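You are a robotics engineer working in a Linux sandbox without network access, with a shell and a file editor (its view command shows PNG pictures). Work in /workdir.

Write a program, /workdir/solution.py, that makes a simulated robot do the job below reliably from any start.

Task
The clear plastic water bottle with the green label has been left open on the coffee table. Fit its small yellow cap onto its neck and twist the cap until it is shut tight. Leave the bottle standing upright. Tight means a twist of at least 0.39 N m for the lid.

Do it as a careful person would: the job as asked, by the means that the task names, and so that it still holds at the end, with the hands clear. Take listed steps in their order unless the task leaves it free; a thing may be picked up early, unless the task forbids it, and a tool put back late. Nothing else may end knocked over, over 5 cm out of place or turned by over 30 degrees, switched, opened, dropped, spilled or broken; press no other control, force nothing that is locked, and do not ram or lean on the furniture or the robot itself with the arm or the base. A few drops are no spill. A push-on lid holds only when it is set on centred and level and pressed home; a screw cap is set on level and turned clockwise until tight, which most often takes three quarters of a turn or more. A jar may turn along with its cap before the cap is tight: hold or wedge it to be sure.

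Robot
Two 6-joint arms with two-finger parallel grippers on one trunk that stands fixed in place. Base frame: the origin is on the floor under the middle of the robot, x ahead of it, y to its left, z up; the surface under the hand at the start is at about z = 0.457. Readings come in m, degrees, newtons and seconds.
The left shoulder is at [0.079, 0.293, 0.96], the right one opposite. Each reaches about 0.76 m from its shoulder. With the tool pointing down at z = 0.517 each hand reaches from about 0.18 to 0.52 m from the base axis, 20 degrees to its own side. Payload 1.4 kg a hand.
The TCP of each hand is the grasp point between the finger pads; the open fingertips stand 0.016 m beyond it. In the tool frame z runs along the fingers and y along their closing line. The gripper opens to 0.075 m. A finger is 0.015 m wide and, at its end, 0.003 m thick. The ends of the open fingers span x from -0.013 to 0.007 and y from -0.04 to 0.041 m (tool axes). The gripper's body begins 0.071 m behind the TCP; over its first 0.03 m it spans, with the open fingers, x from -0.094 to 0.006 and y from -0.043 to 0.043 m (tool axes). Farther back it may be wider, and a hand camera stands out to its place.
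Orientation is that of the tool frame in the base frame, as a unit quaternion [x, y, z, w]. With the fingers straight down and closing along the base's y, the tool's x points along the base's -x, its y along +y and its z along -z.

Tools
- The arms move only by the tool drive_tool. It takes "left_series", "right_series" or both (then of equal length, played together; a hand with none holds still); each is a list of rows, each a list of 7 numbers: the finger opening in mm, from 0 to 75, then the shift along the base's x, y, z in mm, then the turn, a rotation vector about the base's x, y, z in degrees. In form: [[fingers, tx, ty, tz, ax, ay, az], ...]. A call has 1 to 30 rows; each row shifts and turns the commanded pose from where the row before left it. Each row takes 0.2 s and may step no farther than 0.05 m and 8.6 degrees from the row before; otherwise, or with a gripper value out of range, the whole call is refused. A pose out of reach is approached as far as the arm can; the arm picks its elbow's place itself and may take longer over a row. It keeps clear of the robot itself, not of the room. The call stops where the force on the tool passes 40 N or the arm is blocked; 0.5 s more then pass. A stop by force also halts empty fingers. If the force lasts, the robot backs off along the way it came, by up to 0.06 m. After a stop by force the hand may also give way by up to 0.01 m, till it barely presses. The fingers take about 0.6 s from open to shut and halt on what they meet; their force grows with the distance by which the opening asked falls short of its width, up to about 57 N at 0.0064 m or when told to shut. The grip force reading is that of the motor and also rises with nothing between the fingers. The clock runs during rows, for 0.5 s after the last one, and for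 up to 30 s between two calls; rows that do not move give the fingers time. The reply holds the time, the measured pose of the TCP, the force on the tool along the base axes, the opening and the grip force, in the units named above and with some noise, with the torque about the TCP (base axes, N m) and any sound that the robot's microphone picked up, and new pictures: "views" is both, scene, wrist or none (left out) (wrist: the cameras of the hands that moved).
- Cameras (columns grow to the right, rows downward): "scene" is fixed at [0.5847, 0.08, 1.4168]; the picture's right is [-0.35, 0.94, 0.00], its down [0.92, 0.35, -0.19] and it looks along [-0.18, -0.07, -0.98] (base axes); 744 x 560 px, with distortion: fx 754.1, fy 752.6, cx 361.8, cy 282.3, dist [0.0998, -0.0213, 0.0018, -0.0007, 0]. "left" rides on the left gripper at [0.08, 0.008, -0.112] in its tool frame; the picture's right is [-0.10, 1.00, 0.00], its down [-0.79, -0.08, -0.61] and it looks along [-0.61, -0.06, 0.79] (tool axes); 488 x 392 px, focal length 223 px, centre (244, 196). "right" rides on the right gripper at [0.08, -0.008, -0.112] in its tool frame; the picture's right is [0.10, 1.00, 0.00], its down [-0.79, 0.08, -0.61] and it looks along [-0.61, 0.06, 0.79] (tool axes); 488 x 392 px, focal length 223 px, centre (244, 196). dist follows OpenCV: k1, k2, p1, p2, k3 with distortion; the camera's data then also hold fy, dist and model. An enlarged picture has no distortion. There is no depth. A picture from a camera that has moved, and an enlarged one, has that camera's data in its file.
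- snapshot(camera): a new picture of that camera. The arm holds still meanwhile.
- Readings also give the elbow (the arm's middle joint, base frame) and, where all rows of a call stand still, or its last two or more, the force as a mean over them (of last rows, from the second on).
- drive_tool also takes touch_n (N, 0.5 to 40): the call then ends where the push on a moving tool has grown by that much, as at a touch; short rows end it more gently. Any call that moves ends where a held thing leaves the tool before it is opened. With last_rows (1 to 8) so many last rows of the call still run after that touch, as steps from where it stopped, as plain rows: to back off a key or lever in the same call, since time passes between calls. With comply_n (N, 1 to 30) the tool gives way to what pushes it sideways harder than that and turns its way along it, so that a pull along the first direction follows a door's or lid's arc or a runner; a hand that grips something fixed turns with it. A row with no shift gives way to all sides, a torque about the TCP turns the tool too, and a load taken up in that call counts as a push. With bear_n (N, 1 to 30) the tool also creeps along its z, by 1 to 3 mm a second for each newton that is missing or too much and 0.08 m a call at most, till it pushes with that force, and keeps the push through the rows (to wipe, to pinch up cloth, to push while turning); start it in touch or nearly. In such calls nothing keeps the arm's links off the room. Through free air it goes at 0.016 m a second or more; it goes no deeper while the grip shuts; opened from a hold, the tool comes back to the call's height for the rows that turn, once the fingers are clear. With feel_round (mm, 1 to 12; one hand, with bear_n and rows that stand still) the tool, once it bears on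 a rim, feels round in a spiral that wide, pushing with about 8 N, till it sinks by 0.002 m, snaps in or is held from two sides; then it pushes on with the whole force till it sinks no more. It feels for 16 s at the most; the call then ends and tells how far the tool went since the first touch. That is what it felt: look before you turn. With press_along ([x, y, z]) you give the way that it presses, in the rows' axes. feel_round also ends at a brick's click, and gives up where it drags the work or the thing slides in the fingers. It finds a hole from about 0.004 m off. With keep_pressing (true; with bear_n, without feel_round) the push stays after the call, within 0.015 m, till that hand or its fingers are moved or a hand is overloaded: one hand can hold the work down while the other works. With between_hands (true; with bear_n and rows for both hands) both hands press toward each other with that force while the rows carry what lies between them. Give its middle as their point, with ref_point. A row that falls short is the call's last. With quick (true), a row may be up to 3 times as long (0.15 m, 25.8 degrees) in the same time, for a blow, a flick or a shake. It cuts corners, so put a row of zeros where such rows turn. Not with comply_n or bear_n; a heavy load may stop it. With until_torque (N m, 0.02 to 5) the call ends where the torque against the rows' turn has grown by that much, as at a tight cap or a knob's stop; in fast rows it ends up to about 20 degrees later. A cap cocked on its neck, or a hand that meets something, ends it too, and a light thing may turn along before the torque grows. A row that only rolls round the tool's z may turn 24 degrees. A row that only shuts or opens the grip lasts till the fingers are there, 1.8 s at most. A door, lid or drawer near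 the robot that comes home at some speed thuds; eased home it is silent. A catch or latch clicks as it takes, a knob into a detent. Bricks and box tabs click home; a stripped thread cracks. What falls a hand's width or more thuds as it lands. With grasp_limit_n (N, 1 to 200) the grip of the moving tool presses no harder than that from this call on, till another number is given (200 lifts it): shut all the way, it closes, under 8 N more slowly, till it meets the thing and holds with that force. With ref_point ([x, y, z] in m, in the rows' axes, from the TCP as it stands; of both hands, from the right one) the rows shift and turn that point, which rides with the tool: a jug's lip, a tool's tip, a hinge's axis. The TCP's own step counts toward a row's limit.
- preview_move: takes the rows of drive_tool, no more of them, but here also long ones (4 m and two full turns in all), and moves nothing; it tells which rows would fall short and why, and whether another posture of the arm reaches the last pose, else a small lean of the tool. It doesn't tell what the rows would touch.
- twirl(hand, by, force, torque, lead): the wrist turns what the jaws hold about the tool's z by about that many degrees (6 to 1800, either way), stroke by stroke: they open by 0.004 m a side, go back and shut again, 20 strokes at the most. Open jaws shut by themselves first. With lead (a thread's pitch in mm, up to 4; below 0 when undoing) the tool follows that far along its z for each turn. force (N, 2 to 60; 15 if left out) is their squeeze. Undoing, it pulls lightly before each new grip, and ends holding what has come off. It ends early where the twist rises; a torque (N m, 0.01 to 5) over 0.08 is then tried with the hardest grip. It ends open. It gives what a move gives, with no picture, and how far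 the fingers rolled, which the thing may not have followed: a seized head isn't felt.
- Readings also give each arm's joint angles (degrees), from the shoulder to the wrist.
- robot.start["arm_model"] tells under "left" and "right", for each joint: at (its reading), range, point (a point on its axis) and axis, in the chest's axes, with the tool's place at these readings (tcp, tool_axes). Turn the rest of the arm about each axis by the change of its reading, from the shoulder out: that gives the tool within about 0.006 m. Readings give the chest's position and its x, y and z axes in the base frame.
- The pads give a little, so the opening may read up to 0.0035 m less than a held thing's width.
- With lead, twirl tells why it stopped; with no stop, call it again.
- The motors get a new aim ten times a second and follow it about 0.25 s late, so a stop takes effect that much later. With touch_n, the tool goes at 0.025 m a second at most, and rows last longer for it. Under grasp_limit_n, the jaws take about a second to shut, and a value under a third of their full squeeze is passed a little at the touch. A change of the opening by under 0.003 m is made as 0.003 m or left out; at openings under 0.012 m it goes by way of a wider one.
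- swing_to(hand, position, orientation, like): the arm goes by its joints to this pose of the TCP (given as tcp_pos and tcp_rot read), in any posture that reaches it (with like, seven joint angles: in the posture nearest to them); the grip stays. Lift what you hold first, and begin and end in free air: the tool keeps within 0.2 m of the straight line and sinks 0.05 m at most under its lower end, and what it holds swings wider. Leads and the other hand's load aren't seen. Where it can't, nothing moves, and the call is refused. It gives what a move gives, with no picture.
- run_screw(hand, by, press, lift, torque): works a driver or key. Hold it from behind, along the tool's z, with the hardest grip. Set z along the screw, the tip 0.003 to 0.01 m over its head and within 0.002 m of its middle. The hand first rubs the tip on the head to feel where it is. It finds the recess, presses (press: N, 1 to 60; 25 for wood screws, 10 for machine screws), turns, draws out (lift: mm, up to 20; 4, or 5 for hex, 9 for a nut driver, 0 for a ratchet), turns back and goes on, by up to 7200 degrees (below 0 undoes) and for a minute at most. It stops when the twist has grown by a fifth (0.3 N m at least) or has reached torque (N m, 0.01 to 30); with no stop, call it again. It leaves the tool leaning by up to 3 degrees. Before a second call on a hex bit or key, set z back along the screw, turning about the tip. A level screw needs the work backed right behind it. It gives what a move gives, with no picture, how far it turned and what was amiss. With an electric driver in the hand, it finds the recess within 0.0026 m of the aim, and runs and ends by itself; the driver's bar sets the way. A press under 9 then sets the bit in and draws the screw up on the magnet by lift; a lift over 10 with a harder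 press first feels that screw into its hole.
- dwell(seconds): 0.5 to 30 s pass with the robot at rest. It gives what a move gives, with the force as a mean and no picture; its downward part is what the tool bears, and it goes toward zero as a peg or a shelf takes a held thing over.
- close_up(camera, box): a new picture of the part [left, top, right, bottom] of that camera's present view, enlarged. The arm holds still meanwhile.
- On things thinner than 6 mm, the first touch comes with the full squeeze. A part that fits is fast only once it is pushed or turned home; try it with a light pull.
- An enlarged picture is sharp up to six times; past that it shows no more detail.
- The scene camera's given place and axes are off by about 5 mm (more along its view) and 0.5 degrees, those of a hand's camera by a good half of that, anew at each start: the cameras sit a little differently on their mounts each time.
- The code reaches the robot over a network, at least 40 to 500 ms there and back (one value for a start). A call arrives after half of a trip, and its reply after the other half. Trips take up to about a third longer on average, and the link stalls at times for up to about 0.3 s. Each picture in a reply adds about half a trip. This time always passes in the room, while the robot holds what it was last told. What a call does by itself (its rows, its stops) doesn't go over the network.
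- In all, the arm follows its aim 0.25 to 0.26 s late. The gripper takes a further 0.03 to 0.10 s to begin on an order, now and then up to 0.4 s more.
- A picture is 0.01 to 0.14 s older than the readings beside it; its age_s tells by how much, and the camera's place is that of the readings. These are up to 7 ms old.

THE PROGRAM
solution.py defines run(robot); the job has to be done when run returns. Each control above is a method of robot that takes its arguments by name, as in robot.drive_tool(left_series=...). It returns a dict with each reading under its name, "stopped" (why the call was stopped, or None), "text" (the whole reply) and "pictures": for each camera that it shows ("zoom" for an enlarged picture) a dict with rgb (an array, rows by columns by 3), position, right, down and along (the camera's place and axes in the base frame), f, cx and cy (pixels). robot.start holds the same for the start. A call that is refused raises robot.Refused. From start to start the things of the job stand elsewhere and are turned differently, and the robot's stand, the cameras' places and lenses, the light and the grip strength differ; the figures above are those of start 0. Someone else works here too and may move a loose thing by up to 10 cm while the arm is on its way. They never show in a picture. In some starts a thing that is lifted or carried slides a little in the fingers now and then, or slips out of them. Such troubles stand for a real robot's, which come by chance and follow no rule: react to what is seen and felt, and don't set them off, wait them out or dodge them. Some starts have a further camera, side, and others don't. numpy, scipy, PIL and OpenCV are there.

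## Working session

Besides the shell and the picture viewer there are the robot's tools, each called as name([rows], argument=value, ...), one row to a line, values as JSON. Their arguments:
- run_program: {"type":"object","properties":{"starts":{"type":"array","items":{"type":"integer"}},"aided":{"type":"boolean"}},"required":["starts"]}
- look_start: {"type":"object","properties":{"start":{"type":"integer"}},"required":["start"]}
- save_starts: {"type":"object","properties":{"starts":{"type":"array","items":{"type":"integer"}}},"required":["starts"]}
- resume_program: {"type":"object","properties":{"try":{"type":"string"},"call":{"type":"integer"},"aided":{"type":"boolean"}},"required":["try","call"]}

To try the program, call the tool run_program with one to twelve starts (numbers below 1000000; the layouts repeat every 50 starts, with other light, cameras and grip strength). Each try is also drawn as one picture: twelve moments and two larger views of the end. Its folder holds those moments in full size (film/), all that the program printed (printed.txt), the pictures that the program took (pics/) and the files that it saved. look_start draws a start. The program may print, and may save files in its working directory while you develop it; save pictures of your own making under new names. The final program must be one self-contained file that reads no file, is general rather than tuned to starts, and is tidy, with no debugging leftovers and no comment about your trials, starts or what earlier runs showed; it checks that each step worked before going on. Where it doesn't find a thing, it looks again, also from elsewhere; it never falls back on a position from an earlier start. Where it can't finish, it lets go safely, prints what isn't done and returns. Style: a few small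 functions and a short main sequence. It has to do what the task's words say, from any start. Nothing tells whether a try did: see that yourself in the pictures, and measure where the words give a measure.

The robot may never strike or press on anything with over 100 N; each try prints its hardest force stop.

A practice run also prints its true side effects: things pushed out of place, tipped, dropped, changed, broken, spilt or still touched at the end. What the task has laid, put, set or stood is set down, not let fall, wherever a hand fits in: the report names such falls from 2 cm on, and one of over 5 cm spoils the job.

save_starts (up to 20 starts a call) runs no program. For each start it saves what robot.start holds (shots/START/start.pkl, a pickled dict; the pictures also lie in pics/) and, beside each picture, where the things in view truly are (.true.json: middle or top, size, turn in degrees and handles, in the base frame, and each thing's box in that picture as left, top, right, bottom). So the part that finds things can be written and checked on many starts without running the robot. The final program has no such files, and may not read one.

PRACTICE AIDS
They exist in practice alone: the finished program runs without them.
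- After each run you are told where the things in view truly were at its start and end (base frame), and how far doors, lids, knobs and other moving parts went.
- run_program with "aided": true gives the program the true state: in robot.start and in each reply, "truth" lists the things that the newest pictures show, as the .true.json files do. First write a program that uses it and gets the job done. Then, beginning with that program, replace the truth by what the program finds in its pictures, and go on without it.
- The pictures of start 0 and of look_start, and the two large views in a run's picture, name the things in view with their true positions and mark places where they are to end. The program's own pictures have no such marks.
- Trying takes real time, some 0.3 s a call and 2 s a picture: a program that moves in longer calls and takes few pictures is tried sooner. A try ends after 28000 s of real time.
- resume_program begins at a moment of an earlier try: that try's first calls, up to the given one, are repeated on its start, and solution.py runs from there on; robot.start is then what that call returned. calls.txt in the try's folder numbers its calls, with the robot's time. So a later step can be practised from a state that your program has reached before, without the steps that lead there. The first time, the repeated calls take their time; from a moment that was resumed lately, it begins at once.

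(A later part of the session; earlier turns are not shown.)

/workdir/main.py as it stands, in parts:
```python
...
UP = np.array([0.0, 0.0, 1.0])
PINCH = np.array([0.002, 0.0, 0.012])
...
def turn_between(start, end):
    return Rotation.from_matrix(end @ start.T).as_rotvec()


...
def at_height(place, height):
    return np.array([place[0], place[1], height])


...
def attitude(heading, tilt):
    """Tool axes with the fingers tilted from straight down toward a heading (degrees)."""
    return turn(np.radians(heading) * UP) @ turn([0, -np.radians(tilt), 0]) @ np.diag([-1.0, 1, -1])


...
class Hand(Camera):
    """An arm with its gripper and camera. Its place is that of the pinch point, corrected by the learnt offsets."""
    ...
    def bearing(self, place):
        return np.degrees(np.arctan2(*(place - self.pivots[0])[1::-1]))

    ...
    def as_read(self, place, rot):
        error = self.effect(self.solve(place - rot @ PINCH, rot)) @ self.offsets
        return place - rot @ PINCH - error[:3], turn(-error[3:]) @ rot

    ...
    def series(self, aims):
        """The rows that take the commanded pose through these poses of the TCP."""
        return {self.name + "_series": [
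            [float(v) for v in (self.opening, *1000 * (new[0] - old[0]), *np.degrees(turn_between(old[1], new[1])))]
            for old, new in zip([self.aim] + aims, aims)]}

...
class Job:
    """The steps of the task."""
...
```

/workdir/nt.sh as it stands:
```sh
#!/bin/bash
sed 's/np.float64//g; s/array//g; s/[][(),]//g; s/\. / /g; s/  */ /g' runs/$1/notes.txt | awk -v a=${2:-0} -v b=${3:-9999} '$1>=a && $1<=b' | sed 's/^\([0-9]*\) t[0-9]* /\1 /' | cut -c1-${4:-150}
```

View /workdir/m.png

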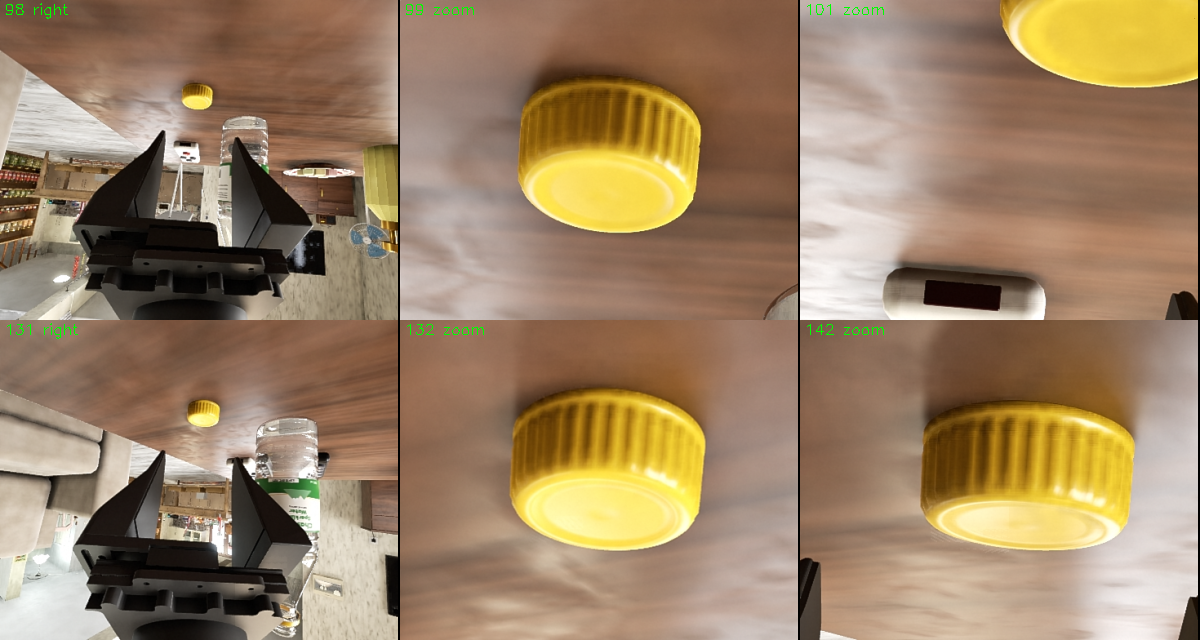

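```bash
cd /workdir && for s in 5 28 13 12 27; do echo "== $s"; ./nt.sh 020_start$s 0 999 200 | awk '/TIGHTEN/{on=1} on{ if($2=="swing") printf "%s/%s ", $5,$7; else if($2=="grip" && $3==0) printf "\nG%s: ", $NF} /WITHDRAW/{on=0}' | cut -c1-330; echo; done
```

```text
== 5

G38.6: 120/-0.02 
G39.4: 120/-0.03 
G38.2: 87/-0.02 3/0.03 
G39.2: 81/-0.03 3/0.03 
G34.7: 86/-0.05 3/0.04 
G38.4: 68/0.02 3/0.01 
G38.9: 117/0.55 
G38.7: 3/-0.15 1/0.29 3/0.58 6/0.68 9/0.76 13/0.75 17/0.71 20/0.68 23/0.84 
G34.9: 77/-0.02 3/-0.03 
G39.3: 1/-0.07 2/0.37 4/0.51 7/0.62 10/0.67 
G38.8: 1/0.46 3/0.70 

== 28

G37.3: 139/0.16 
G38.2: 26/0.00 3/0.06 6/0.05 10/0.10 13/0.15 17/0.03 20/0.12 24/0.10 27/0.15 31/0.11 34/0.17 38/0.18 41/0.12 45/0.15 48/0.13 52/0.20 55/0.13 59/0.17 62/0.16 66/0.20 69/0.15 73/0.15 76/0.13 80/0.13 83/0.11 87/0.09 90/0.20 94/0.19 96/0.36 99/0.38 103/0.54 106/0.60 109/0.58 112/0.67 116/0.63 119/0.78 
G34.0: 1/0.46 4/0.54 7/0.68 10/0.68 13/0.69 17/0.66 21/0.63 24/0.61 27/0.70 30/0.84 

== 13

G39.4: 160/0.06 
G36.7: 88/-0.10 2/0.20 5/0.25 8/0.40 10/0.52 14/0.57 16/0.61 20/0.62 23/0.81 
G39.7: 1/0.46 2/0.71 

== 12

G40.3: 159/0.06 
G40.1: 159/0.06 
G39.3: 11/-0.18 1/0.31 3/0.73 
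G39.2: 1/0.45 2/0.79 

== 27

G38.8: 159/0.04 
G38.5: 96/-0.17 1/0.36 3/0.57 6/0.64 
G37.9: 1/0.43 3/0.57 6/0.66 
```

```bash
cd /workdir && cp main.py main_v4.py && cat > exp2.py <<'E'

def _map(self, cap):
    hand=self.left; b=hand.bearing(cap); f=open('map.txt','w'); print('bearing',b,cap,file=f)
    offs=list(range(-105,106,15)); print('    ',' '.join('%4d'%o for o in offs),file=f)
    for tilt in (0,10,20,30,40):
        row=[]
        for o in offs:
            aims=[hand.as_read(cap+0.08*UP,attitude(b+o,tilt)),hand.as_read(cap,attitude(b+o,tilt))]
            t=hand.robot.preview_move(**hand.series(aims))['text']
            m=re.search(r"short: row ([^(]+)\(row \d+: ([^;]+); short by ([\d.]+) m and ([\d.]+)",t)
            row.append('   .' if not m else '%s%3d'%('B' if 'body' in m[2] else 'A' if 'other' in m[2] else 'J' if 'joint' in m[2] else 'S' if 'stretch' in m[2] else 'P',1000*float(m[3])))
        print('%4d'%tilt,' '.join(row),file=f)
    f.close(); raise SystemExit
Job.tighten=_map
E
cat main.py exp2.py dev.py > solution.py; echo "020_start6 70" > replay.txt; grep -n "^7[01] \|^69 " runs/020_start6/calls.txt | cut -c1-100
```

```text
69:69 60.0 s drive_tool
70:70 61.7 s drive_tool
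71:71 61.9 s preview_move
```

resume_program(try="020_start6", call=70, aided=true)

```text
start 6: the program crashed; ended at 62 s after 0 calls; force stops 0; side effects: water bottle is still touched; picture: runs/021_start6/film.png
truly, at the start (base frame, m): water bottle middle [0.26, -0.047, 0.563], turned -22.0 degrees; cologne pump middle [0.345, 0.263, 0.621], slid to -0.0 (shut 0.0, open 0.014); lemon cologne bottle middle [0.354, 0.255, 0.526], turned -135.0 degrees; television remote channel three key middle [0.553, 0.132, 0.477], slid to -0.0 (shut 0.0, open 0.003); television remote channel four key middle [0.57, 0.115, 0.477], slid to -0.0 (shut 0.0, open 0.003); television remote channel one key middle [0.57, 0.148, 0.477], slid to -0.0 (shut 0.0, open 0.003); television remote channel two key middle [0.587, 0.132, 0.477], slid to -0.0 (shut 0.0, open 0.003); television remote softer key middle [0.591, 0.17, 0.477], slid to -0.0 (shut 0.0, open 0.003); lid middle [0.481, -0.085, 0.463], turned -135.0 degrees; television remote last channel key middle [0.608, 0.153, 0.477], slid to -0.0 (shut 0.0, open 0.003); television remote louder key middle [0.614, 0.192, 0.477], slid to -0.0 (shut 0.0, open 0.003); television remote middle [0.608, 0.17, 0.466], turned -45.0 degrees; television remote next channel key middle [0.631, 0.175, 0.477], slid to -0.0 (shut 0.0, open 0.003); television remote mute key middle [0.637, 0.199, 0.477], slid to -0.0 (shut 0.0, open 0.003); air conditioner remote power key middle [0.658, 0.049, 0.477], slid to -0.0 (shut 0.0, open 0.003); turkish delight middle [0.505, 0.363, 0.478], turned -103.0 degrees
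truly, at the end (base frame, m): water bottle middle [0.258, -0.042, 0.564], turned -36.0 degrees; lid middle [0.258, -0.041, 0.67], turned -77.0 degrees; cologne pump middle [0.345, 0.263, 0.621], slid to -0.0 (shut 0.0, open 0.014); lemon cologne bottle middle [0.354, 0.255, 0.526], turned -135.0 degrees; television remote channel three key middle [0.553, 0.132, 0.477], slid to -0.0 (shut 0.0, open 0.003); television remote channel four key middle [0.57, 0.115, 0.477], slid to -0.0 (shut 0.0, open 0.003); backgammon checker middle [0.093, 0.274, 0.469], turned -135.0 degrees; television remote channel one key middle [0.57, 0.148, 0.477], slid to -0.0 (shut 0.0, open 0.003); backgammon checker middle [0.118, 0.299, 0.469], turned -135.0 degrees; television remote channel two key middle [0.587, 0.132, 0.477], slid to -0.0 (shut 0.0, open 0.003); television remote softer key middle [0.591, 0.17, 0.477], slid to -0.0 (shut 0.0, open 0.003); turkish delight middle [0.462, 0.406, 0.478], turned -135.0 degrees; television remote last channel key middle [0.608, 0.153, 0.477], slid to -0.0 (shut 0.0, open 0.003); turkish delight middle [0.484, 0.385, 0.478], turned -119.0 degrees; air conditioner remote power key middle [0.658, 0.049, 0.477], slid to -0.0 (shut 0.0, open 0.003); turkish delight middle [0.505, 0.363, 0.478], turned -103.0 degrees
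truly, parts that move: cologne pump slides from 0 (shut) to 14 (open) mm: -0 at the start, -0 to -0 on the way, -0 at the end; television remote channel three key slides from 0 (shut) to 3 (open) mm: -0 at the start, -0 to -0 on the way, -0 at the end; television remote channel four key slides from 0 (shut) to 3 (open) mm: -0 at the start, -0 to -0 on the way, -0 at the end; television remote channel one key slides from 0 (shut) to 3 (open) mm: -0 at the start, -0 to -0 on the way, -0 at the end; television remote channel two key slides from 0 (shut) to 3 (open) mm: -0 at the start, -0 to -0 on the way, -0 at the end; television remote softer key slides from 0 (shut) to 3 (open) mm: -0 at the start, -0 to -0 on the way, -0 at the end; television remote last channel key slides from 0 (shut) to 3 (open) mm: -0 at the start, -0 to -0 on the way, -0 at the end; television remote louder key slides from 0 (shut) to 3 (open) mm: -0 at the start, -0 to -0 on the way, -0 at the end
Traceback (most recent call last):
  File "solution.py", line 861, in run
    _run(r); r.snapshot(camera='scene'); r.note('END',r.tr())
    ~~~~^^^
  File "solution.py", line 758, in run
    done = works(job.close_bottle)
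  File "solution.py", line 750, in works
    step()
    ~~~~^^
  File "solution.py", line 713, in close_bottle
    top = places[CAPPED] if CAPPED in places else self.set_cap_on(hand, places[COLLAR])
                                                  ~~~~~~~~~~~~~~~^^^^^^^^^^^^^^^^^^^^^^
  File "solution.py", line 818, in w
    out=f(*a,**k)
  File "solution.py", line 647, in set_cap_on
    neck = hover_cap(hand, neck, heading, rot, short)
  File "solution.py", line 504, in hover_cap
    hand.move(neck + 0.038 * UP, rot)
    ~~~~~~~~~^^^^^^^^^^^^^^^^^^^^^^^^
  File "solution.py", line 387, in move
    self.glide(*self.as_read(place, rot), step)
    ~~~~~~~~~~^^^^^^^^^^^^^^^^^^^^^^^^^^^^^^^^^
  File "solution.py", line 381, in glide
    stopped = self.drive([(start + (place - start) * k, turn(swing * k) @ start_rot)
  File "solution.py", line 818, in w
    out=f(*a,**k)
  File "solution.py", line 369, in drive
    reply = self.robot.drive_tool(**self.series(part), **options)
  File "solution.py", line 795, in call
    if s.n<len(s.old): nm,kw,out=s.old[s.n]; assert nm==name,(s.n,name)
                                                    ^^^^^^^^
AssertionError: (37, 'drive_tool')
```

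```bash
cd /workdir && cat > exp2.py <<'E'

import pickle
def run(robot):
    s=robot.start; x=s['right_tcp_pos']; cap=np.array([.258,-.042,.67]) if x[0]<.272 else np.array([.279,-.013,.67])
    aim=np.array(s['left_tcp_pos']),Rotation.from_quat(s['left_tcp_rot']).as_matrix()
    b=np.degrees(np.arctan2(cap[1]-.3,cap[0]-.06)); offs=list(range(-120,106,15)); print('bearing',b,cap,x); print('    ',' '.join('%4d'%o for o in offs))
    for tilt in (-10,0,10,20,30):
        row=[]
        for o in offs:
            rot=attitude(b+o,tilt); aims=[(cap+0.08*UP-rot@PINCH,rot),(cap-rot@PINCH,rot)]
            rows=[[float(v) for v in (55, *1000 * (new[0] - old[0]), *np.degrees(turn_between(old[1], new[1])))] for old,new in zip([aim]+aims,aims)]
            t=robot.preview_move(left_series=rows)['text']
            m=re.search(r"short: row ([^(]+)\(row \d+: ([^;]+); short by ([\d.]+) m and ([\d.]+)",t)
            row.append('   .' if not m else '%s%3d'%('B' if 'body' in m[2] else 'A' if 'other' in m[2] else 'J' if 'joint' in m[2] else 'S' if 'stretch' in m[2] else 'P',1000*float(m[3])))
        print('%4d'%tilt,' '.join(row))
E
cat main.py exp2.py > solution.py
```

```text
(no output)
```

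resume_program(try="020_start6", call=70)

```text
start 6: the program ran to its end; ended at 73 s after 80 calls; force stops 0; side effects: water bottle is still touched; picture: runs/022_start6/film.png
truly, at the start (base frame, m): water bottle middle [0.26, -0.047, 0.563], turned -22.0 degrees; cologne pump middle [0.345, 0.263, 0.621], slid to -0.0 (shut 0.0, open 0.014); lemon cologne bottle middle [0.354, 0.255, 0.526], turned -135.0 degrees; television remote channel three key middle [0.553, 0.132, 0.477], slid to -0.0 (shut 0.0, open 0.003); television remote channel four key middle [0.57, 0.115, 0.477], slid to -0.0 (shut 0.0, open 0.003); television remote channel one key middle [0.57, 0.148, 0.477], slid to -0.0 (shut 0.0, open 0.003); television remote channel two key middle [0.587, 0.132, 0.477], slid to -0.0 (shut 0.0, open 0.003); television remote softer key middle [0.591, 0.17, 0.477], slid to -0.0 (shut 0.0, open 0.003); lid middle [0.481, -0.085, 0.463], turned -135.0 degrees; television remote last channel key middle [0.608, 0.153, 0.477], slid to -0.0 (shut 0.0, open 0.003); television remote louder key middle [0.614, 0.192, 0.477], slid to -0.0 (shut 0.0, open 0.003); television remote middle [0.608, 0.17, 0.466], turned -45.0 degrees; television remote next channel key middle [0.631, 0.175, 0.477], slid to -0.0 (shut 0.0, open 0.003); television remote mute key middle [0.637, 0.199, 0.477], slid to -0.0 (shut 0.0, open 0.003); air conditioner remote power key middle [0.658, 0.049, 0.477], slid to -0.0 (shut 0.0, open 0.003); turkish delight middle [0.505, 0.363, 0.478], turned -103.0 degrees
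truly, at the end (base frame, m): water bottle middle [0.258, -0.042, 0.564], turned -36.0 degrees; lid middle [0.258, -0.041, 0.67], turned -77.0 degrees; cologne pump middle [0.345, 0.263, 0.621], slid to -0.0 (shut 0.0, open 0.014); lemon cologne bottle middle [0.354, 0.255, 0.526], turned -135.0 degrees; television remote channel three key middle [0.553, 0.132, 0.477], slid to -0.0 (shut 0.0, open 0.003); television remote channel four key middle [0.57, 0.115, 0.477], slid to -0.0 (shut 0.0, open 0.003); backgammon checker middle [0.093, 0.274, 0.469], turned -135.0 degrees; television remote channel one key middle [0.57, 0.148, 0.477], slid to -0.0 (shut 0.0, open 0.003); backgammon checker middle [0.118, 0.299, 0.469], turned -135.0 degrees; television remote channel two key middle [0.587, 0.132, 0.477], slid to -0.0 (shut 0.0, open 0.003); television remote softer key middle [0.591, 0.17, 0.477], slid to -0.0 (shut 0.0, open 0.003); turkish delight middle [0.462, 0.406, 0.478], turned -135.0 degrees; television remote last channel key middle [0.608, 0.153, 0.477], slid to -0.0 (shut 0.0, open 0.003); turkish delight middle [0.484, 0.385, 0.478], turned -119.0 degrees; air conditioner remote power key middle [0.658, 0.049, 0.477], slid to -0.0 (shut 0.0, open 0.003); turkish delight middle [0.505, 0.363, 0.478], turned -103.0 degrees
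truly, parts that move: cologne pump slides from 0 (shut) to 14 (open) mm: -0 at the start, -0 to -0 on the way, -0 at the end; television remote channel three key slides from 0 (shut) to 3 (open) mm: -0 at the start, -0 to -0 on the way, -0 at the end; television remote channel four key slides from 0 (shut) to 3 (open) mm: -0 at the start, -0 to -0 on the way, -0 at the end; television remote channel one key slides from 0 (shut) to 3 (open) mm: -0 at the start, -0 to -0 on the way, -0 at the end; television remote channel two key slides from 0 (shut) to 3 (open) mm: -0 at the start, -0 to -0 on the way, -0 at the end; television remote softer key slides from 0 (shut) to 3 (open) mm: -0 at the start, -0 to -0 on the way, -0 at the end; television remote last channel key slides from 0 (shut) to 3 (open) mm: -0 at the start, -0 to -0 on the way, -0 at the end; television remote louder key slides from 0 (shut) to 3 (open) mm: -0 at the start, -0 to -0 on the way, -0 at the end
bearing -59.93141717813756 [ 0.258 -0.042  0.67 ] [0.2561, -0.0419, 0.5611]
     -120 -105  -90  -75  -60  -45  -30  -15    0   15   30   45   60   75   90  105
 -10 B138 B120 B 99 A 92 A106 A108 A105 A 99 A 85 A 68 A 48 A 29 A  8 A 51    .    .
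   0 B109 B 96 B 76 A 67 A 76 A 78 A 77 A 72 A 64 A 55 A 54 A 35 A 26 A 18 A 15 A 11
  10 A 44 A 45 A 46 A 46 A 54 A 47 A 44 A 42 A 41 A 53 A 60 A 47 B 38 B 38 A 35 A 33
  20 A 48 A 41 A 33 A 25 A 50 A 40 A 27 A 19 A 16 A 27 B 72 B 90 B 96 B 98 B 95 B 85
  30 A 38 A 26 A 14 A 39 A 38 A 28 A 12    .    . B 65 B117 B130 B138 B140 B140 B138
```

resume_program(try="020_start20", call=67)

```text
start 20: the program ran to its end; ended at 97 s after 80 calls; force stops 0; side effects: water bottle is still touched; picture: runs/023_start20/film.png
truly, at the start (base frame, m): water bottle middle [0.279, -0.013, 0.563], turned 138.0 degrees; cologne pump middle [0.345, 0.263, 0.621], slid to -0.0 (shut 0.0, open 0.014); lid middle [0.481, -0.085, 0.463], turned -135.0 degrees; lemon cologne bottle middle [0.354, 0.255, 0.526], turned -135.0 degrees; television remote channel three key middle [0.553, 0.132, 0.477], slid to -0.0 (shut 0.0, open 0.003); television remote channel one key middle [0.57, 0.148, 0.477], slid to -0.0 (shut 0.0, open 0.003); television remote channel four key middle [0.57, 0.115, 0.477], slid to -0.0 (shut 0.0, open 0.003); television remote channel two key middle [0.587, 0.132, 0.477], slid to -0.0 (shut 0.0, open 0.003); television remote softer key middle [0.591, 0.17, 0.477], slid to -0.0 (shut 0.0, open 0.003)
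truly, at the end (base frame, m): water bottle middle [0.28, -0.013, 0.564], turned 138.0 degrees; lid middle [0.28, -0.013, 0.67], turned -81.0 degrees; cologne pump middle [0.345, 0.263, 0.621], slid to -0.0 (shut 0.0, open 0.014); lemon cologne bottle middle [0.354, 0.255, 0.526], turned -135.0 degrees; television remote channel three key middle [0.553, 0.132, 0.477], slid to -0.0 (shut 0.0, open 0.003); television remote channel four key middle [0.57, 0.115, 0.477], slid to -0.0 (shut 0.0, open 0.003); television remote channel one key middle [0.57, 0.148, 0.477], slid to -0.0 (shut 0.0, open 0.003); television remote channel two key middle [0.587, 0.132, 0.477], slid to -0.0 (shut 0.0, open 0.003); backgammon checker middle [0.093, 0.274, 0.469], turned -135.0 degrees; backgammon checker middle [0.118, 0.299, 0.469], turned -135.0 degrees; television remote softer key middle [0.591, 0.17, 0.477], slid to -0.0 (shut 0.0, open 0.003); television remote last channel key middle [0.608, 0.153, 0.477], slid to -0.0 (shut 0.0, open 0.003); television remote middle [0.608, 0.17, 0.466], turned -45.0 degrees; air conditioner remote power key middle [0.658, 0.049, 0.477], slid to -0.0 (shut 0.0, open 0.003); television remote louder key middle [0.614, 0.192, 0.477], slid to -0.0 (shut 0.0, open 0.003); television remote next channel key middle [0.631, 0.175, 0.477], slid to -0.0 (shut 0.0, open 0.003)
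truly, parts that move: cologne pump slides from 0 (shut) to 14 (open) mm: -0 at the start, -0 to -0 on the way, -0 at the end; television remote channel three key slides from 0 (shut) to 3 (open) mm: -0 at the start, -0 to -0 on the way, -0 at the end; television remote channel one key slides from 0 (shut) to 3 (open) mm: -0 at the start, -0 to -0 on the way, -0 at the end; television remote channel four key slides from 0 (shut) to 3 (open) mm: -0 at the start, -0 to -0 on the way, -0 at the end; television remote channel two key slides from 0 (shut) to 3 (open) mm: -0 at the start, -0 to -0 on the way, -0 at the end; television remote softer key slides from 0 (shut) to 3 (open) mm: -0 at the start, -0 to -0 on the way, -0 at the end; air conditioner remote power key slides from 0 (shut) to 3 (open) mm: -0 at the start, -0 to -0 on the way, -0 at the end; television remote last channel key slides from 0 (shut) to 3 (open) mm: -0 at the start, -0 to -0 on the way, -0 at the end
bearing -55.020267122615415 [ 0.279 -0.013  0.67 ] [0.2774, -0.0113, 0.5669]
     -120 -105  -90  -75  -60  -45  -30  -15    0   15   30   45   60   75   90  105
 -10 B 55 B 49 A 67 A 83 A 86 A 84 A 73 A 60 A 46 A 26 A  6 A 16    .    .    .    .
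   0 A 23 A 35 A 47 A 53 A 55 A 50 A 47 A 47 A 52 A 48 A 18 A 73 A 51    .    .    .
  10 A 28 A 28 A 25 A 46 A 42 A 34 A 31 A 34 A 47 A 50 A 36 A 10 A 81 A  4 A  8 A  8
  20 J 19 A 10 A 32 A 40 A 32 A 19 A 12 A 12 A 25 A 42 B 44 B 61 B 67 B 64 B 52 A 35
  30 J 37 A  5 A 31 A 28 A 19 A  4    .    .    . A 22 B 92 B107 B113 B116 B113 B100
```

```bash
cd /workdir && python3 - <<'E'
import pickle,numpy as np
for r,c in (('020_start6',70),('020_start20',67),('020_start28',64),('020_start13',80),('020_start6',100)):
    L=pickle.load(open(f'runs/{r}/log.pkl','rb')); o=L[c][2]
    print(r,o['right_tcp_pos'],'elb',o['right_elbow'],o['right_joint angles'],'| L',o['left_tcp_pos'],o['left_elbow'])
E
ls runs/020_start6/film; python3 - <<'E'
import cv2,glob,numpy as np
f=sorted(glob.glob('/workdir/runs/020_start6/film/*.png'))
print(f[2],cv2.imread(f[2]).shape)
cv2.imwrite('/workdir/m.png',np.hstack([cv2.resize(cv2.imread(x),(600,450)) for x in f[2:4]]))
E
```

```text
020_start6 [0.2561, -0.0418, 0.5612] elb [0.3101, -0.1669, 0.9359] [28.0, 95.2, 0.0, 120.9, -83.8, 26.5, -42.1] | L [0.3191, 0.3214, 0.8514] [0.1151, 0.2989, 1.222]
020_start20 [0.2774, -0.0112, 0.5671] elb [0.3041, -0.159, 0.929] [30.0, 96.7, 0.0, 112.7, -87.5, 25.0, -28.8] | L [0.3295, 0.3349, 0.8607] [0.1171, 0.3032, 1.221]
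020_start28 [0.448, -0.0737, 0.5811] elb [0.336, -0.2412, 0.931] [12.1, 96.3, 0.0, 96.2, -81.4, 28.0, -19.3] | L [0.3282, 0.3266, 0.8577] [0.1218, 0.3041, 1.2211]
020_start13 [0.3916, 0.123, 0.5643] elb [0.2809, -0.1309, 0.9031] [37.5, 102.4, 0.0, 68.0, -56.9, 31.9, -18.1] | L [0.3343, 0.3327, 0.8576] [0.114, 0.301, 1.2219]
020_start6 [0.256, -0.0419, 0.5612] elb [0.3101, -0.1669, 0.9359] [28.0, 95.2, 0.0, 121.0, -83.8, 26.6, -42.1] | L [0.2689, 0.0072, 0.774] [0.158, 0.168, 1.181]
00_0s.png
01_25s.png
02_48s.png
03_71s.png
04_93s.png
05_118s.png
06_139s.png
07_174s.png
08_216s.png
09_271s.png
10_337s.png
11_382s.png
/workdir/runs/020_start6/film/02_48s.png (400, 640, 3)
```

View /workdir/m.png

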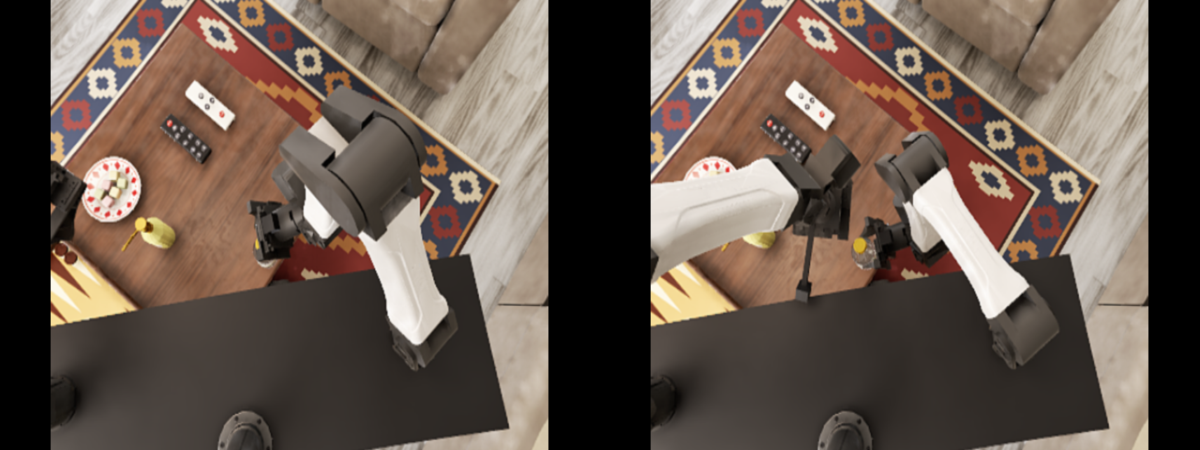

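```bash
cd /workdir && cat > exp2.py <<'E'

def run(robot):
    H={n:Hand(robot,n) for n in('left','right')}; f=open('map.txt','w')
    for name,xy in {6:(.26,-.047),20:(.279,-.013),8:(.287,.003),25:(.269,.069),24:(.316,.002),16:(.332,-.018),15:(.317,.058),26:(.372,-.064),29:(.32,.173)}.items():
        cap=np.array([*xy,.67])
        for ho,tw,sg in ('right','left',1),('left','right',-1):
            ho,tw=H[ho],H[tw]
            for dh,(ht,hz) in ((30,(78,.565)),(45,(78,.565)),(60,(78,.565)),(75,(78,.565)),(60,(72,.555))):
                hp=ho.as_read(at_height(cap,hz),attitude(ho.bearing(cap)+sg*dh,ht)); line='%2d %s+%d/%d'%(name,ho.name[0],dh,ht)
                t=robot.preview_move(**ho.series([hp]))['text']
                if 'short' in t:
                    m=re.search(r"\(row \d+: ([^;(]+).*?short by ([\d.]+) m and ([\d.]+)",t)
                    if float(m[2])>.006: print(line,'no',m[1][:9],m[2],file=f); continue
                for tilt in (0,10,20):
                    aims=[tw.aim]+[tw.as_read(cap,attitude(tw.bearing(cap)+o,tilt)) for o in range(105,-106,-15)]
                    t=robot.preview_move(**tw.series(aims),**ho.series([hp]*len(aims)))['text']
                    m=re.search(tw.name+r" hand would fall short: row ([^(]+)",t); bad=[int(x) for x in re.findall(r'\d+',m[1])] if m else []
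                    line+=' '+''.join('x' if k in bad else '.' for k in range(2,17))
                print(line,file=f)
    print(t); f.close()
E
cat main.py exp2.py > solution.py
```

```text
(no output)
```

run_program(starts=[6])

```text
start 6: the program ran to its end; ended at 47 s after 273 calls; force stops 0; side effects: none; picture: runs/024_start6/film.png
truly, at the start (base frame, m): water bottle middle [0.26, -0.047, 0.563], turned -22.0 degrees; cologne pump middle [0.345, 0.263, 0.621], slid to -0.0 (shut 0.0, open 0.014); lemon cologne bottle middle [0.354, 0.255, 0.526], turned -135.0 degrees; television remote channel three key middle [0.553, 0.132, 0.477], slid to -0.0 (shut 0.0, open 0.003); television remote channel four key middle [0.57, 0.115, 0.477], slid to -0.0 (shut 0.0, open 0.003); television remote channel one key middle [0.57, 0.148, 0.477], slid to -0.0 (shut 0.0, open 0.003); television remote channel two key middle [0.587, 0.132, 0.477], slid to -0.0 (shut 0.0, open 0.003); television remote softer key middle [0.591, 0.17, 0.477], slid to -0.0 (shut 0.0, open 0.003); lid middle [0.481, -0.085, 0.463], turned -135.0 degrees; television remote last channel key middle [0.608, 0.153, 0.477], slid to -0.0 (shut 0.0, open 0.003); television remote louder key middle [0.614, 0.192, 0.477], slid to -0.0 (shut 0.0, open 0.003); television remote middle [0.608, 0.17, 0.466], turned -45.0 degrees; television remote next channel key middle [0.631, 0.175, 0.477], slid to -0.0 (shut 0.0, open 0.003); television remote mute key middle [0.637, 0.199, 0.477], slid to -0.0 (shut 0.0, open 0.003); air conditioner remote power key middle [0.658, 0.049, 0.477], slid to -0.0 (shut 0.0, open 0.003); turkish delight middle [0.505, 0.363, 0.478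], turned -103.0 degrees
truly, at the end (base frame, m): water bottle middle [0.26, -0.047, 0.563], turned -22.0 degrees; cologne pump middle [0.345, 0.263, 0.621], slid to -0.0 (shut 0.0, open 0.014); lemon cologne bottle middle [0.354, 0.255, 0.526], turned -135.0 degrees; television remote channel three key middle [0.553, 0.132, 0.477], slid to -0.0 (shut 0.0, open 0.003); television remote channel four key middle [0.57, 0.115, 0.477], slid to -0.0 (shut 0.0, open 0.003); television remote channel one key middle [0.57, 0.148, 0.477], slid to -0.0 (shut 0.0, open 0.003); television remote channel two key middle [0.587, 0.132, 0.477], slid to -0.0 (shut 0.0, open 0.003); television remote softer key middle [0.591, 0.17, 0.477], slid to -0.0 (shut 0.0, open 0.003); lid middle [0.481, -0.085, 0.463], turned -135.0 degrees; television remote last channel key middle [0.608, 0.153, 0.477], slid to -0.0 (shut 0.0, open 0.003); television remote louder key middle [0.614, 0.192, 0.477], slid to -0.0 (shut 0.0, open 0.003); television remote middle [0.608, 0.17, 0.466], turned -45.0 degrees; television remote next channel key middle [0.631, 0.175, 0.477], slid to -0.0 (shut 0.0, open 0.003); television remote mute key middle [0.637, 0.199, 0.477], slid to -0.0 (shut 0.0, open 0.003); air conditioner remote power key middle [0.658, 0.049, 0.477], slid to -0.0 (shut 0.0, open 0.003); turkish delight middle [0.505, 0.363, 0.478], turned -103.0 degrees
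truly, parts that move: cologne pump slides from 0 (shut) to 14 (open) mm: -0 at the start, -0 to -0 on the way, -0 at the end; television remote channel three key slides from 0 (shut) to 3 (open) mm: -0 at the start, -0 to -0 on the way, -0 at the end; television remote channel four key slides from 0 (shut) to 3 (open) mm: -0 at the start, -0 to -0 on the way, -0 at the end; television remote channel one key slides from 0 (shut) to 3 (open) mm: -0 at the start, -0 to -0 on the way, -0 at the end; television remote channel two key slides from 0 (shut) to 3 (open) mm: -0 at the start, -0 to -0 on the way, -0 at the end; television remote softer key slides from 0 (shut) to 3 (open) mm: -0 at the start, -0 to -0 on the way, -0 at the end; television remote last channel key slides from 0 (shut) to 3 (open) mm: -0 at the start, -0 to -0 on the way, -0 at the end; television remote louder key slides from 0 (shut) to 3 (open) mm: -0 at the start, -0 to -0 on the way, -0 at the end
right hand would fall short: row 2, 3, 15, 16 (row 2: the arm can't take that pose from this posture; short by 0.026 m and 8.0 degrees; no clear posture reaches the last pose from here; it does with the tool turned by [0.0, -29.0, 7.0] degrees about the base axes)
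```

```bash
cd /workdir && cat runs/024_start6/map.txt
```

```text
 6 r+30/78 no joint 4 a 0.099
 6 r+45/78 xxxxxxxxxxxxxxx xxxxxxxxxxxxxxx xxxxxxxxxxxxxxx
 6 r+60/78 ..xxxxxxxxxxxxx .xxxxxxxxxxxxxx ...............
 6 r+75/78 no joint 6 a 0.032
 6 r+60/72 ..xxxxxxxxxxxxx .xxxxxxxxxxxxxx xxxxxxxxxxxxxxx
 6 l+30/78 no joint 4 a 0.062
 6 l+45/78 xxxxxxxxxxxxxxx xxxxxxxxxxxxxxx ........xxxxxxx
 6 l+60/78 ...xxxxxxxxxxxx ...xxxxxxxxxxxx ...............
 6 l+75/78 xxxxxxxx....... xxxxxxxxxxxxx.. ...........x...
 6 l+60/72 ...xxxxxxxxxxxx ...xxxxxxxxxxxx ...............
20 r+30/78 no joint 4 a 0.093
20 r+45/78 ....xxxxxxxxxxx xxxxxxxxxxxxxxx xxxxxxxxxxxxxxx
20 r+60/78 ......xxxxxxxxx ....xxxxxxxxxxx xxxxxxxxxxxxxxx
20 r+75/78 no joint 6 a 0.02
20 r+60/72 .....xxxxxxxxxx ....xxxxxxxxxxx xxxxxxxxxxxxxxx
20 l+30/78 no joint 4 a 0.064
20 l+45/78 xxxxxxxxxxxxxxx xxxxxxxxxxxxxxx ...xxxxxxxxxxxx
20 l+60/78 ...xxxxxxxxxxxx ...xxxxxxxxxxxx ...............
20 l+75/78 no joint 6 a 0.007
20 l+60/72 ...xxxxxxxxxxxx ...xxxxxxxxxxxx ...............
 8 r+30/78 no joint 4 a 0.086
 8 r+45/78 ......xxxxxxxxx .xxxxxxxxxxxxxx xxxxxxxxxxxxxxx
 8 r+60/78 ......xxxxxxxxx ......xxxxxxxxx ...............
 8 r+75/78 no joint 6 a 0.015
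 8 r+60/72 .....xxxxxxxxxx .....xxxxxxxxxx ...............
 8 l+30/78 no joint 4 a 0.064
 8 l+45/78 xxxxxxxxxxxxxxx xxxxxxxxxxxxxxx .xxxxxxxxxxxxxx
 8 l+60/78 ...xxxxxxxxxxxx ...xxxxxxxxxxxx ...............
 8 l+75/78 no joint 6 a 0.009
 8 l+60/72 ...xxxxxxxxxxxx ...xxxxxxxxxxxx ...............
25 r+30/78 no joint 4 a 0.078
25 r+45/78 ........xxxxxxx ..xxxxxxxxxxxxx xxxxxxxxxxxxxxx
25 r+60/78 ........xxxxxxx ..xxxxxxxxxxxxx ...............
25 r+75/78 ......x........ ..xxxxxxxxxxxxx xxxxxx.........
25 r+60/72 ........xxxxxxx ..xxxxxxxxxxxxx ...............
25 l+30/78 no joint 4 a 0.082
25 l+45/78 ..xxxxxxxxxxxxx xxxxxxxxxxxxxxx xxxxxxx..xxxxxx
25 l+60/78 ......xxxxxxxxx ..........xxxxx ...............
25 l+75/78 no joint 6 a 0.016
25 l+60/72 ....xxxxxxxxxxx ......xxxxxxxxx ...............
24 r+30/78 no joint 4 a 0.077
24 r+45/78 ........xxxxxxx .......xxxxxxxx xxxxxxxxxxxxxxx
24 r+60/78 .......xxxxxxxx ..........xxxxx ...............
24 r+75/78 no joint 6 a 0.01
24 r+60/72 .......xxxxxxxx ............... ...............
24 l+30/78 no joint 4 a 0.055
24 l+45/78 xxxxxxxxxxxxxxx xxxxxxxxxxxxxxx .........xxxxxx
24 l+60/78 ..xxxxxxxxxxxxx ...xxxxxxxxxxxx ...............
24 l+75/78 x.............. xxxx........... ..........xxx..
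24 l+60/72 ...xxxxxxxxxxxx ............... ...............
16 r+30/78 no joint 4 a 0.074
16 r+45/78 ........xxxxxxx ........xxxxxxx xxxxxxxxxxxxxxx
16 r+60/78 .......xxxxxxxx ............... ...............
16 r+75/78 no joint 6 a 0.011
16 r+60/72 .......xxxxxxxx ............... ...............
16 l+30/78 no joint 4 a 0.042
16 l+45/78 xxxxxxxxxxxxxxx ............... ...............
16 l+60/78 ..xxxxxxxxxxxxx ............... ...............
16 l+75/78 xxxxxxxxxxxxxx. ............... ...............
16 l+60/72 ..xxxxxxxxxxxxx ............... ...............
15 r+30/78 no joint 4 a 0.057
15 r+45/78 ...........xxxx ............... ...............
15 r+60/78 ............... ............... ...............
15 r+75/78 ........xxxxxxx ............... ...............
15 r+60/72 ..........xxxxx ............... ...............
15 l+30/78 no joint 4 a 0.065
15 l+45/78 xxxxxxxxxxxxxxx xxxxxxxxxxxxxxx xxxxxxxxxxxxxxx
15 l+60/78 ....xxxxxxxxxxx ...xxxxxxxxxxxx ...............
15 l+75/78 no joint 6 a 0.01
15 l+60/72 ...xxxxxxxxxxxx ...xxxxxxxxxxxx ...............
26 r+30/78 no joint 4 a 0.064
26 r+45/78 ........xxxxxxx ............xxx xxxxxxxxxxxxxxx
26 r+60/78 ........xxxxxxx ............... ...............
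26 r+75/78 no joint 6 a 0.009
26 r+60/72 .......xxxxxxxx ............... ...............
26 l+30/78 ............... ............... ...............
26 l+45/78 ............... ............... ...............
26 l+60/78 ............... ............... ...............
26 l+75/78 ............... ............... ...............
26 l+60/72 ............... ............... ...............
29 r+30/78 ............... ............... ...............
29 r+45/78 ............... ............... ...............
29 r+60/78 ............... ............... ...............
29 r+75/78 no the arm i 0.037
29 r+60/72 ............... ............... ...............
29 l+30/78 no joint 4 a 0.089
29 l+45/78 no joint 4 a 0.053
29 l+60/78 .xxxxxxxxxxxxxx xxxxxxxxxxxxxxx xx...........xx
29 l+75/78 no joint 6 a 0.02
29 l+60/72 .xxxxxxxxxxxxxx xxxxxxxxxxxxxxx xx...........xx
```

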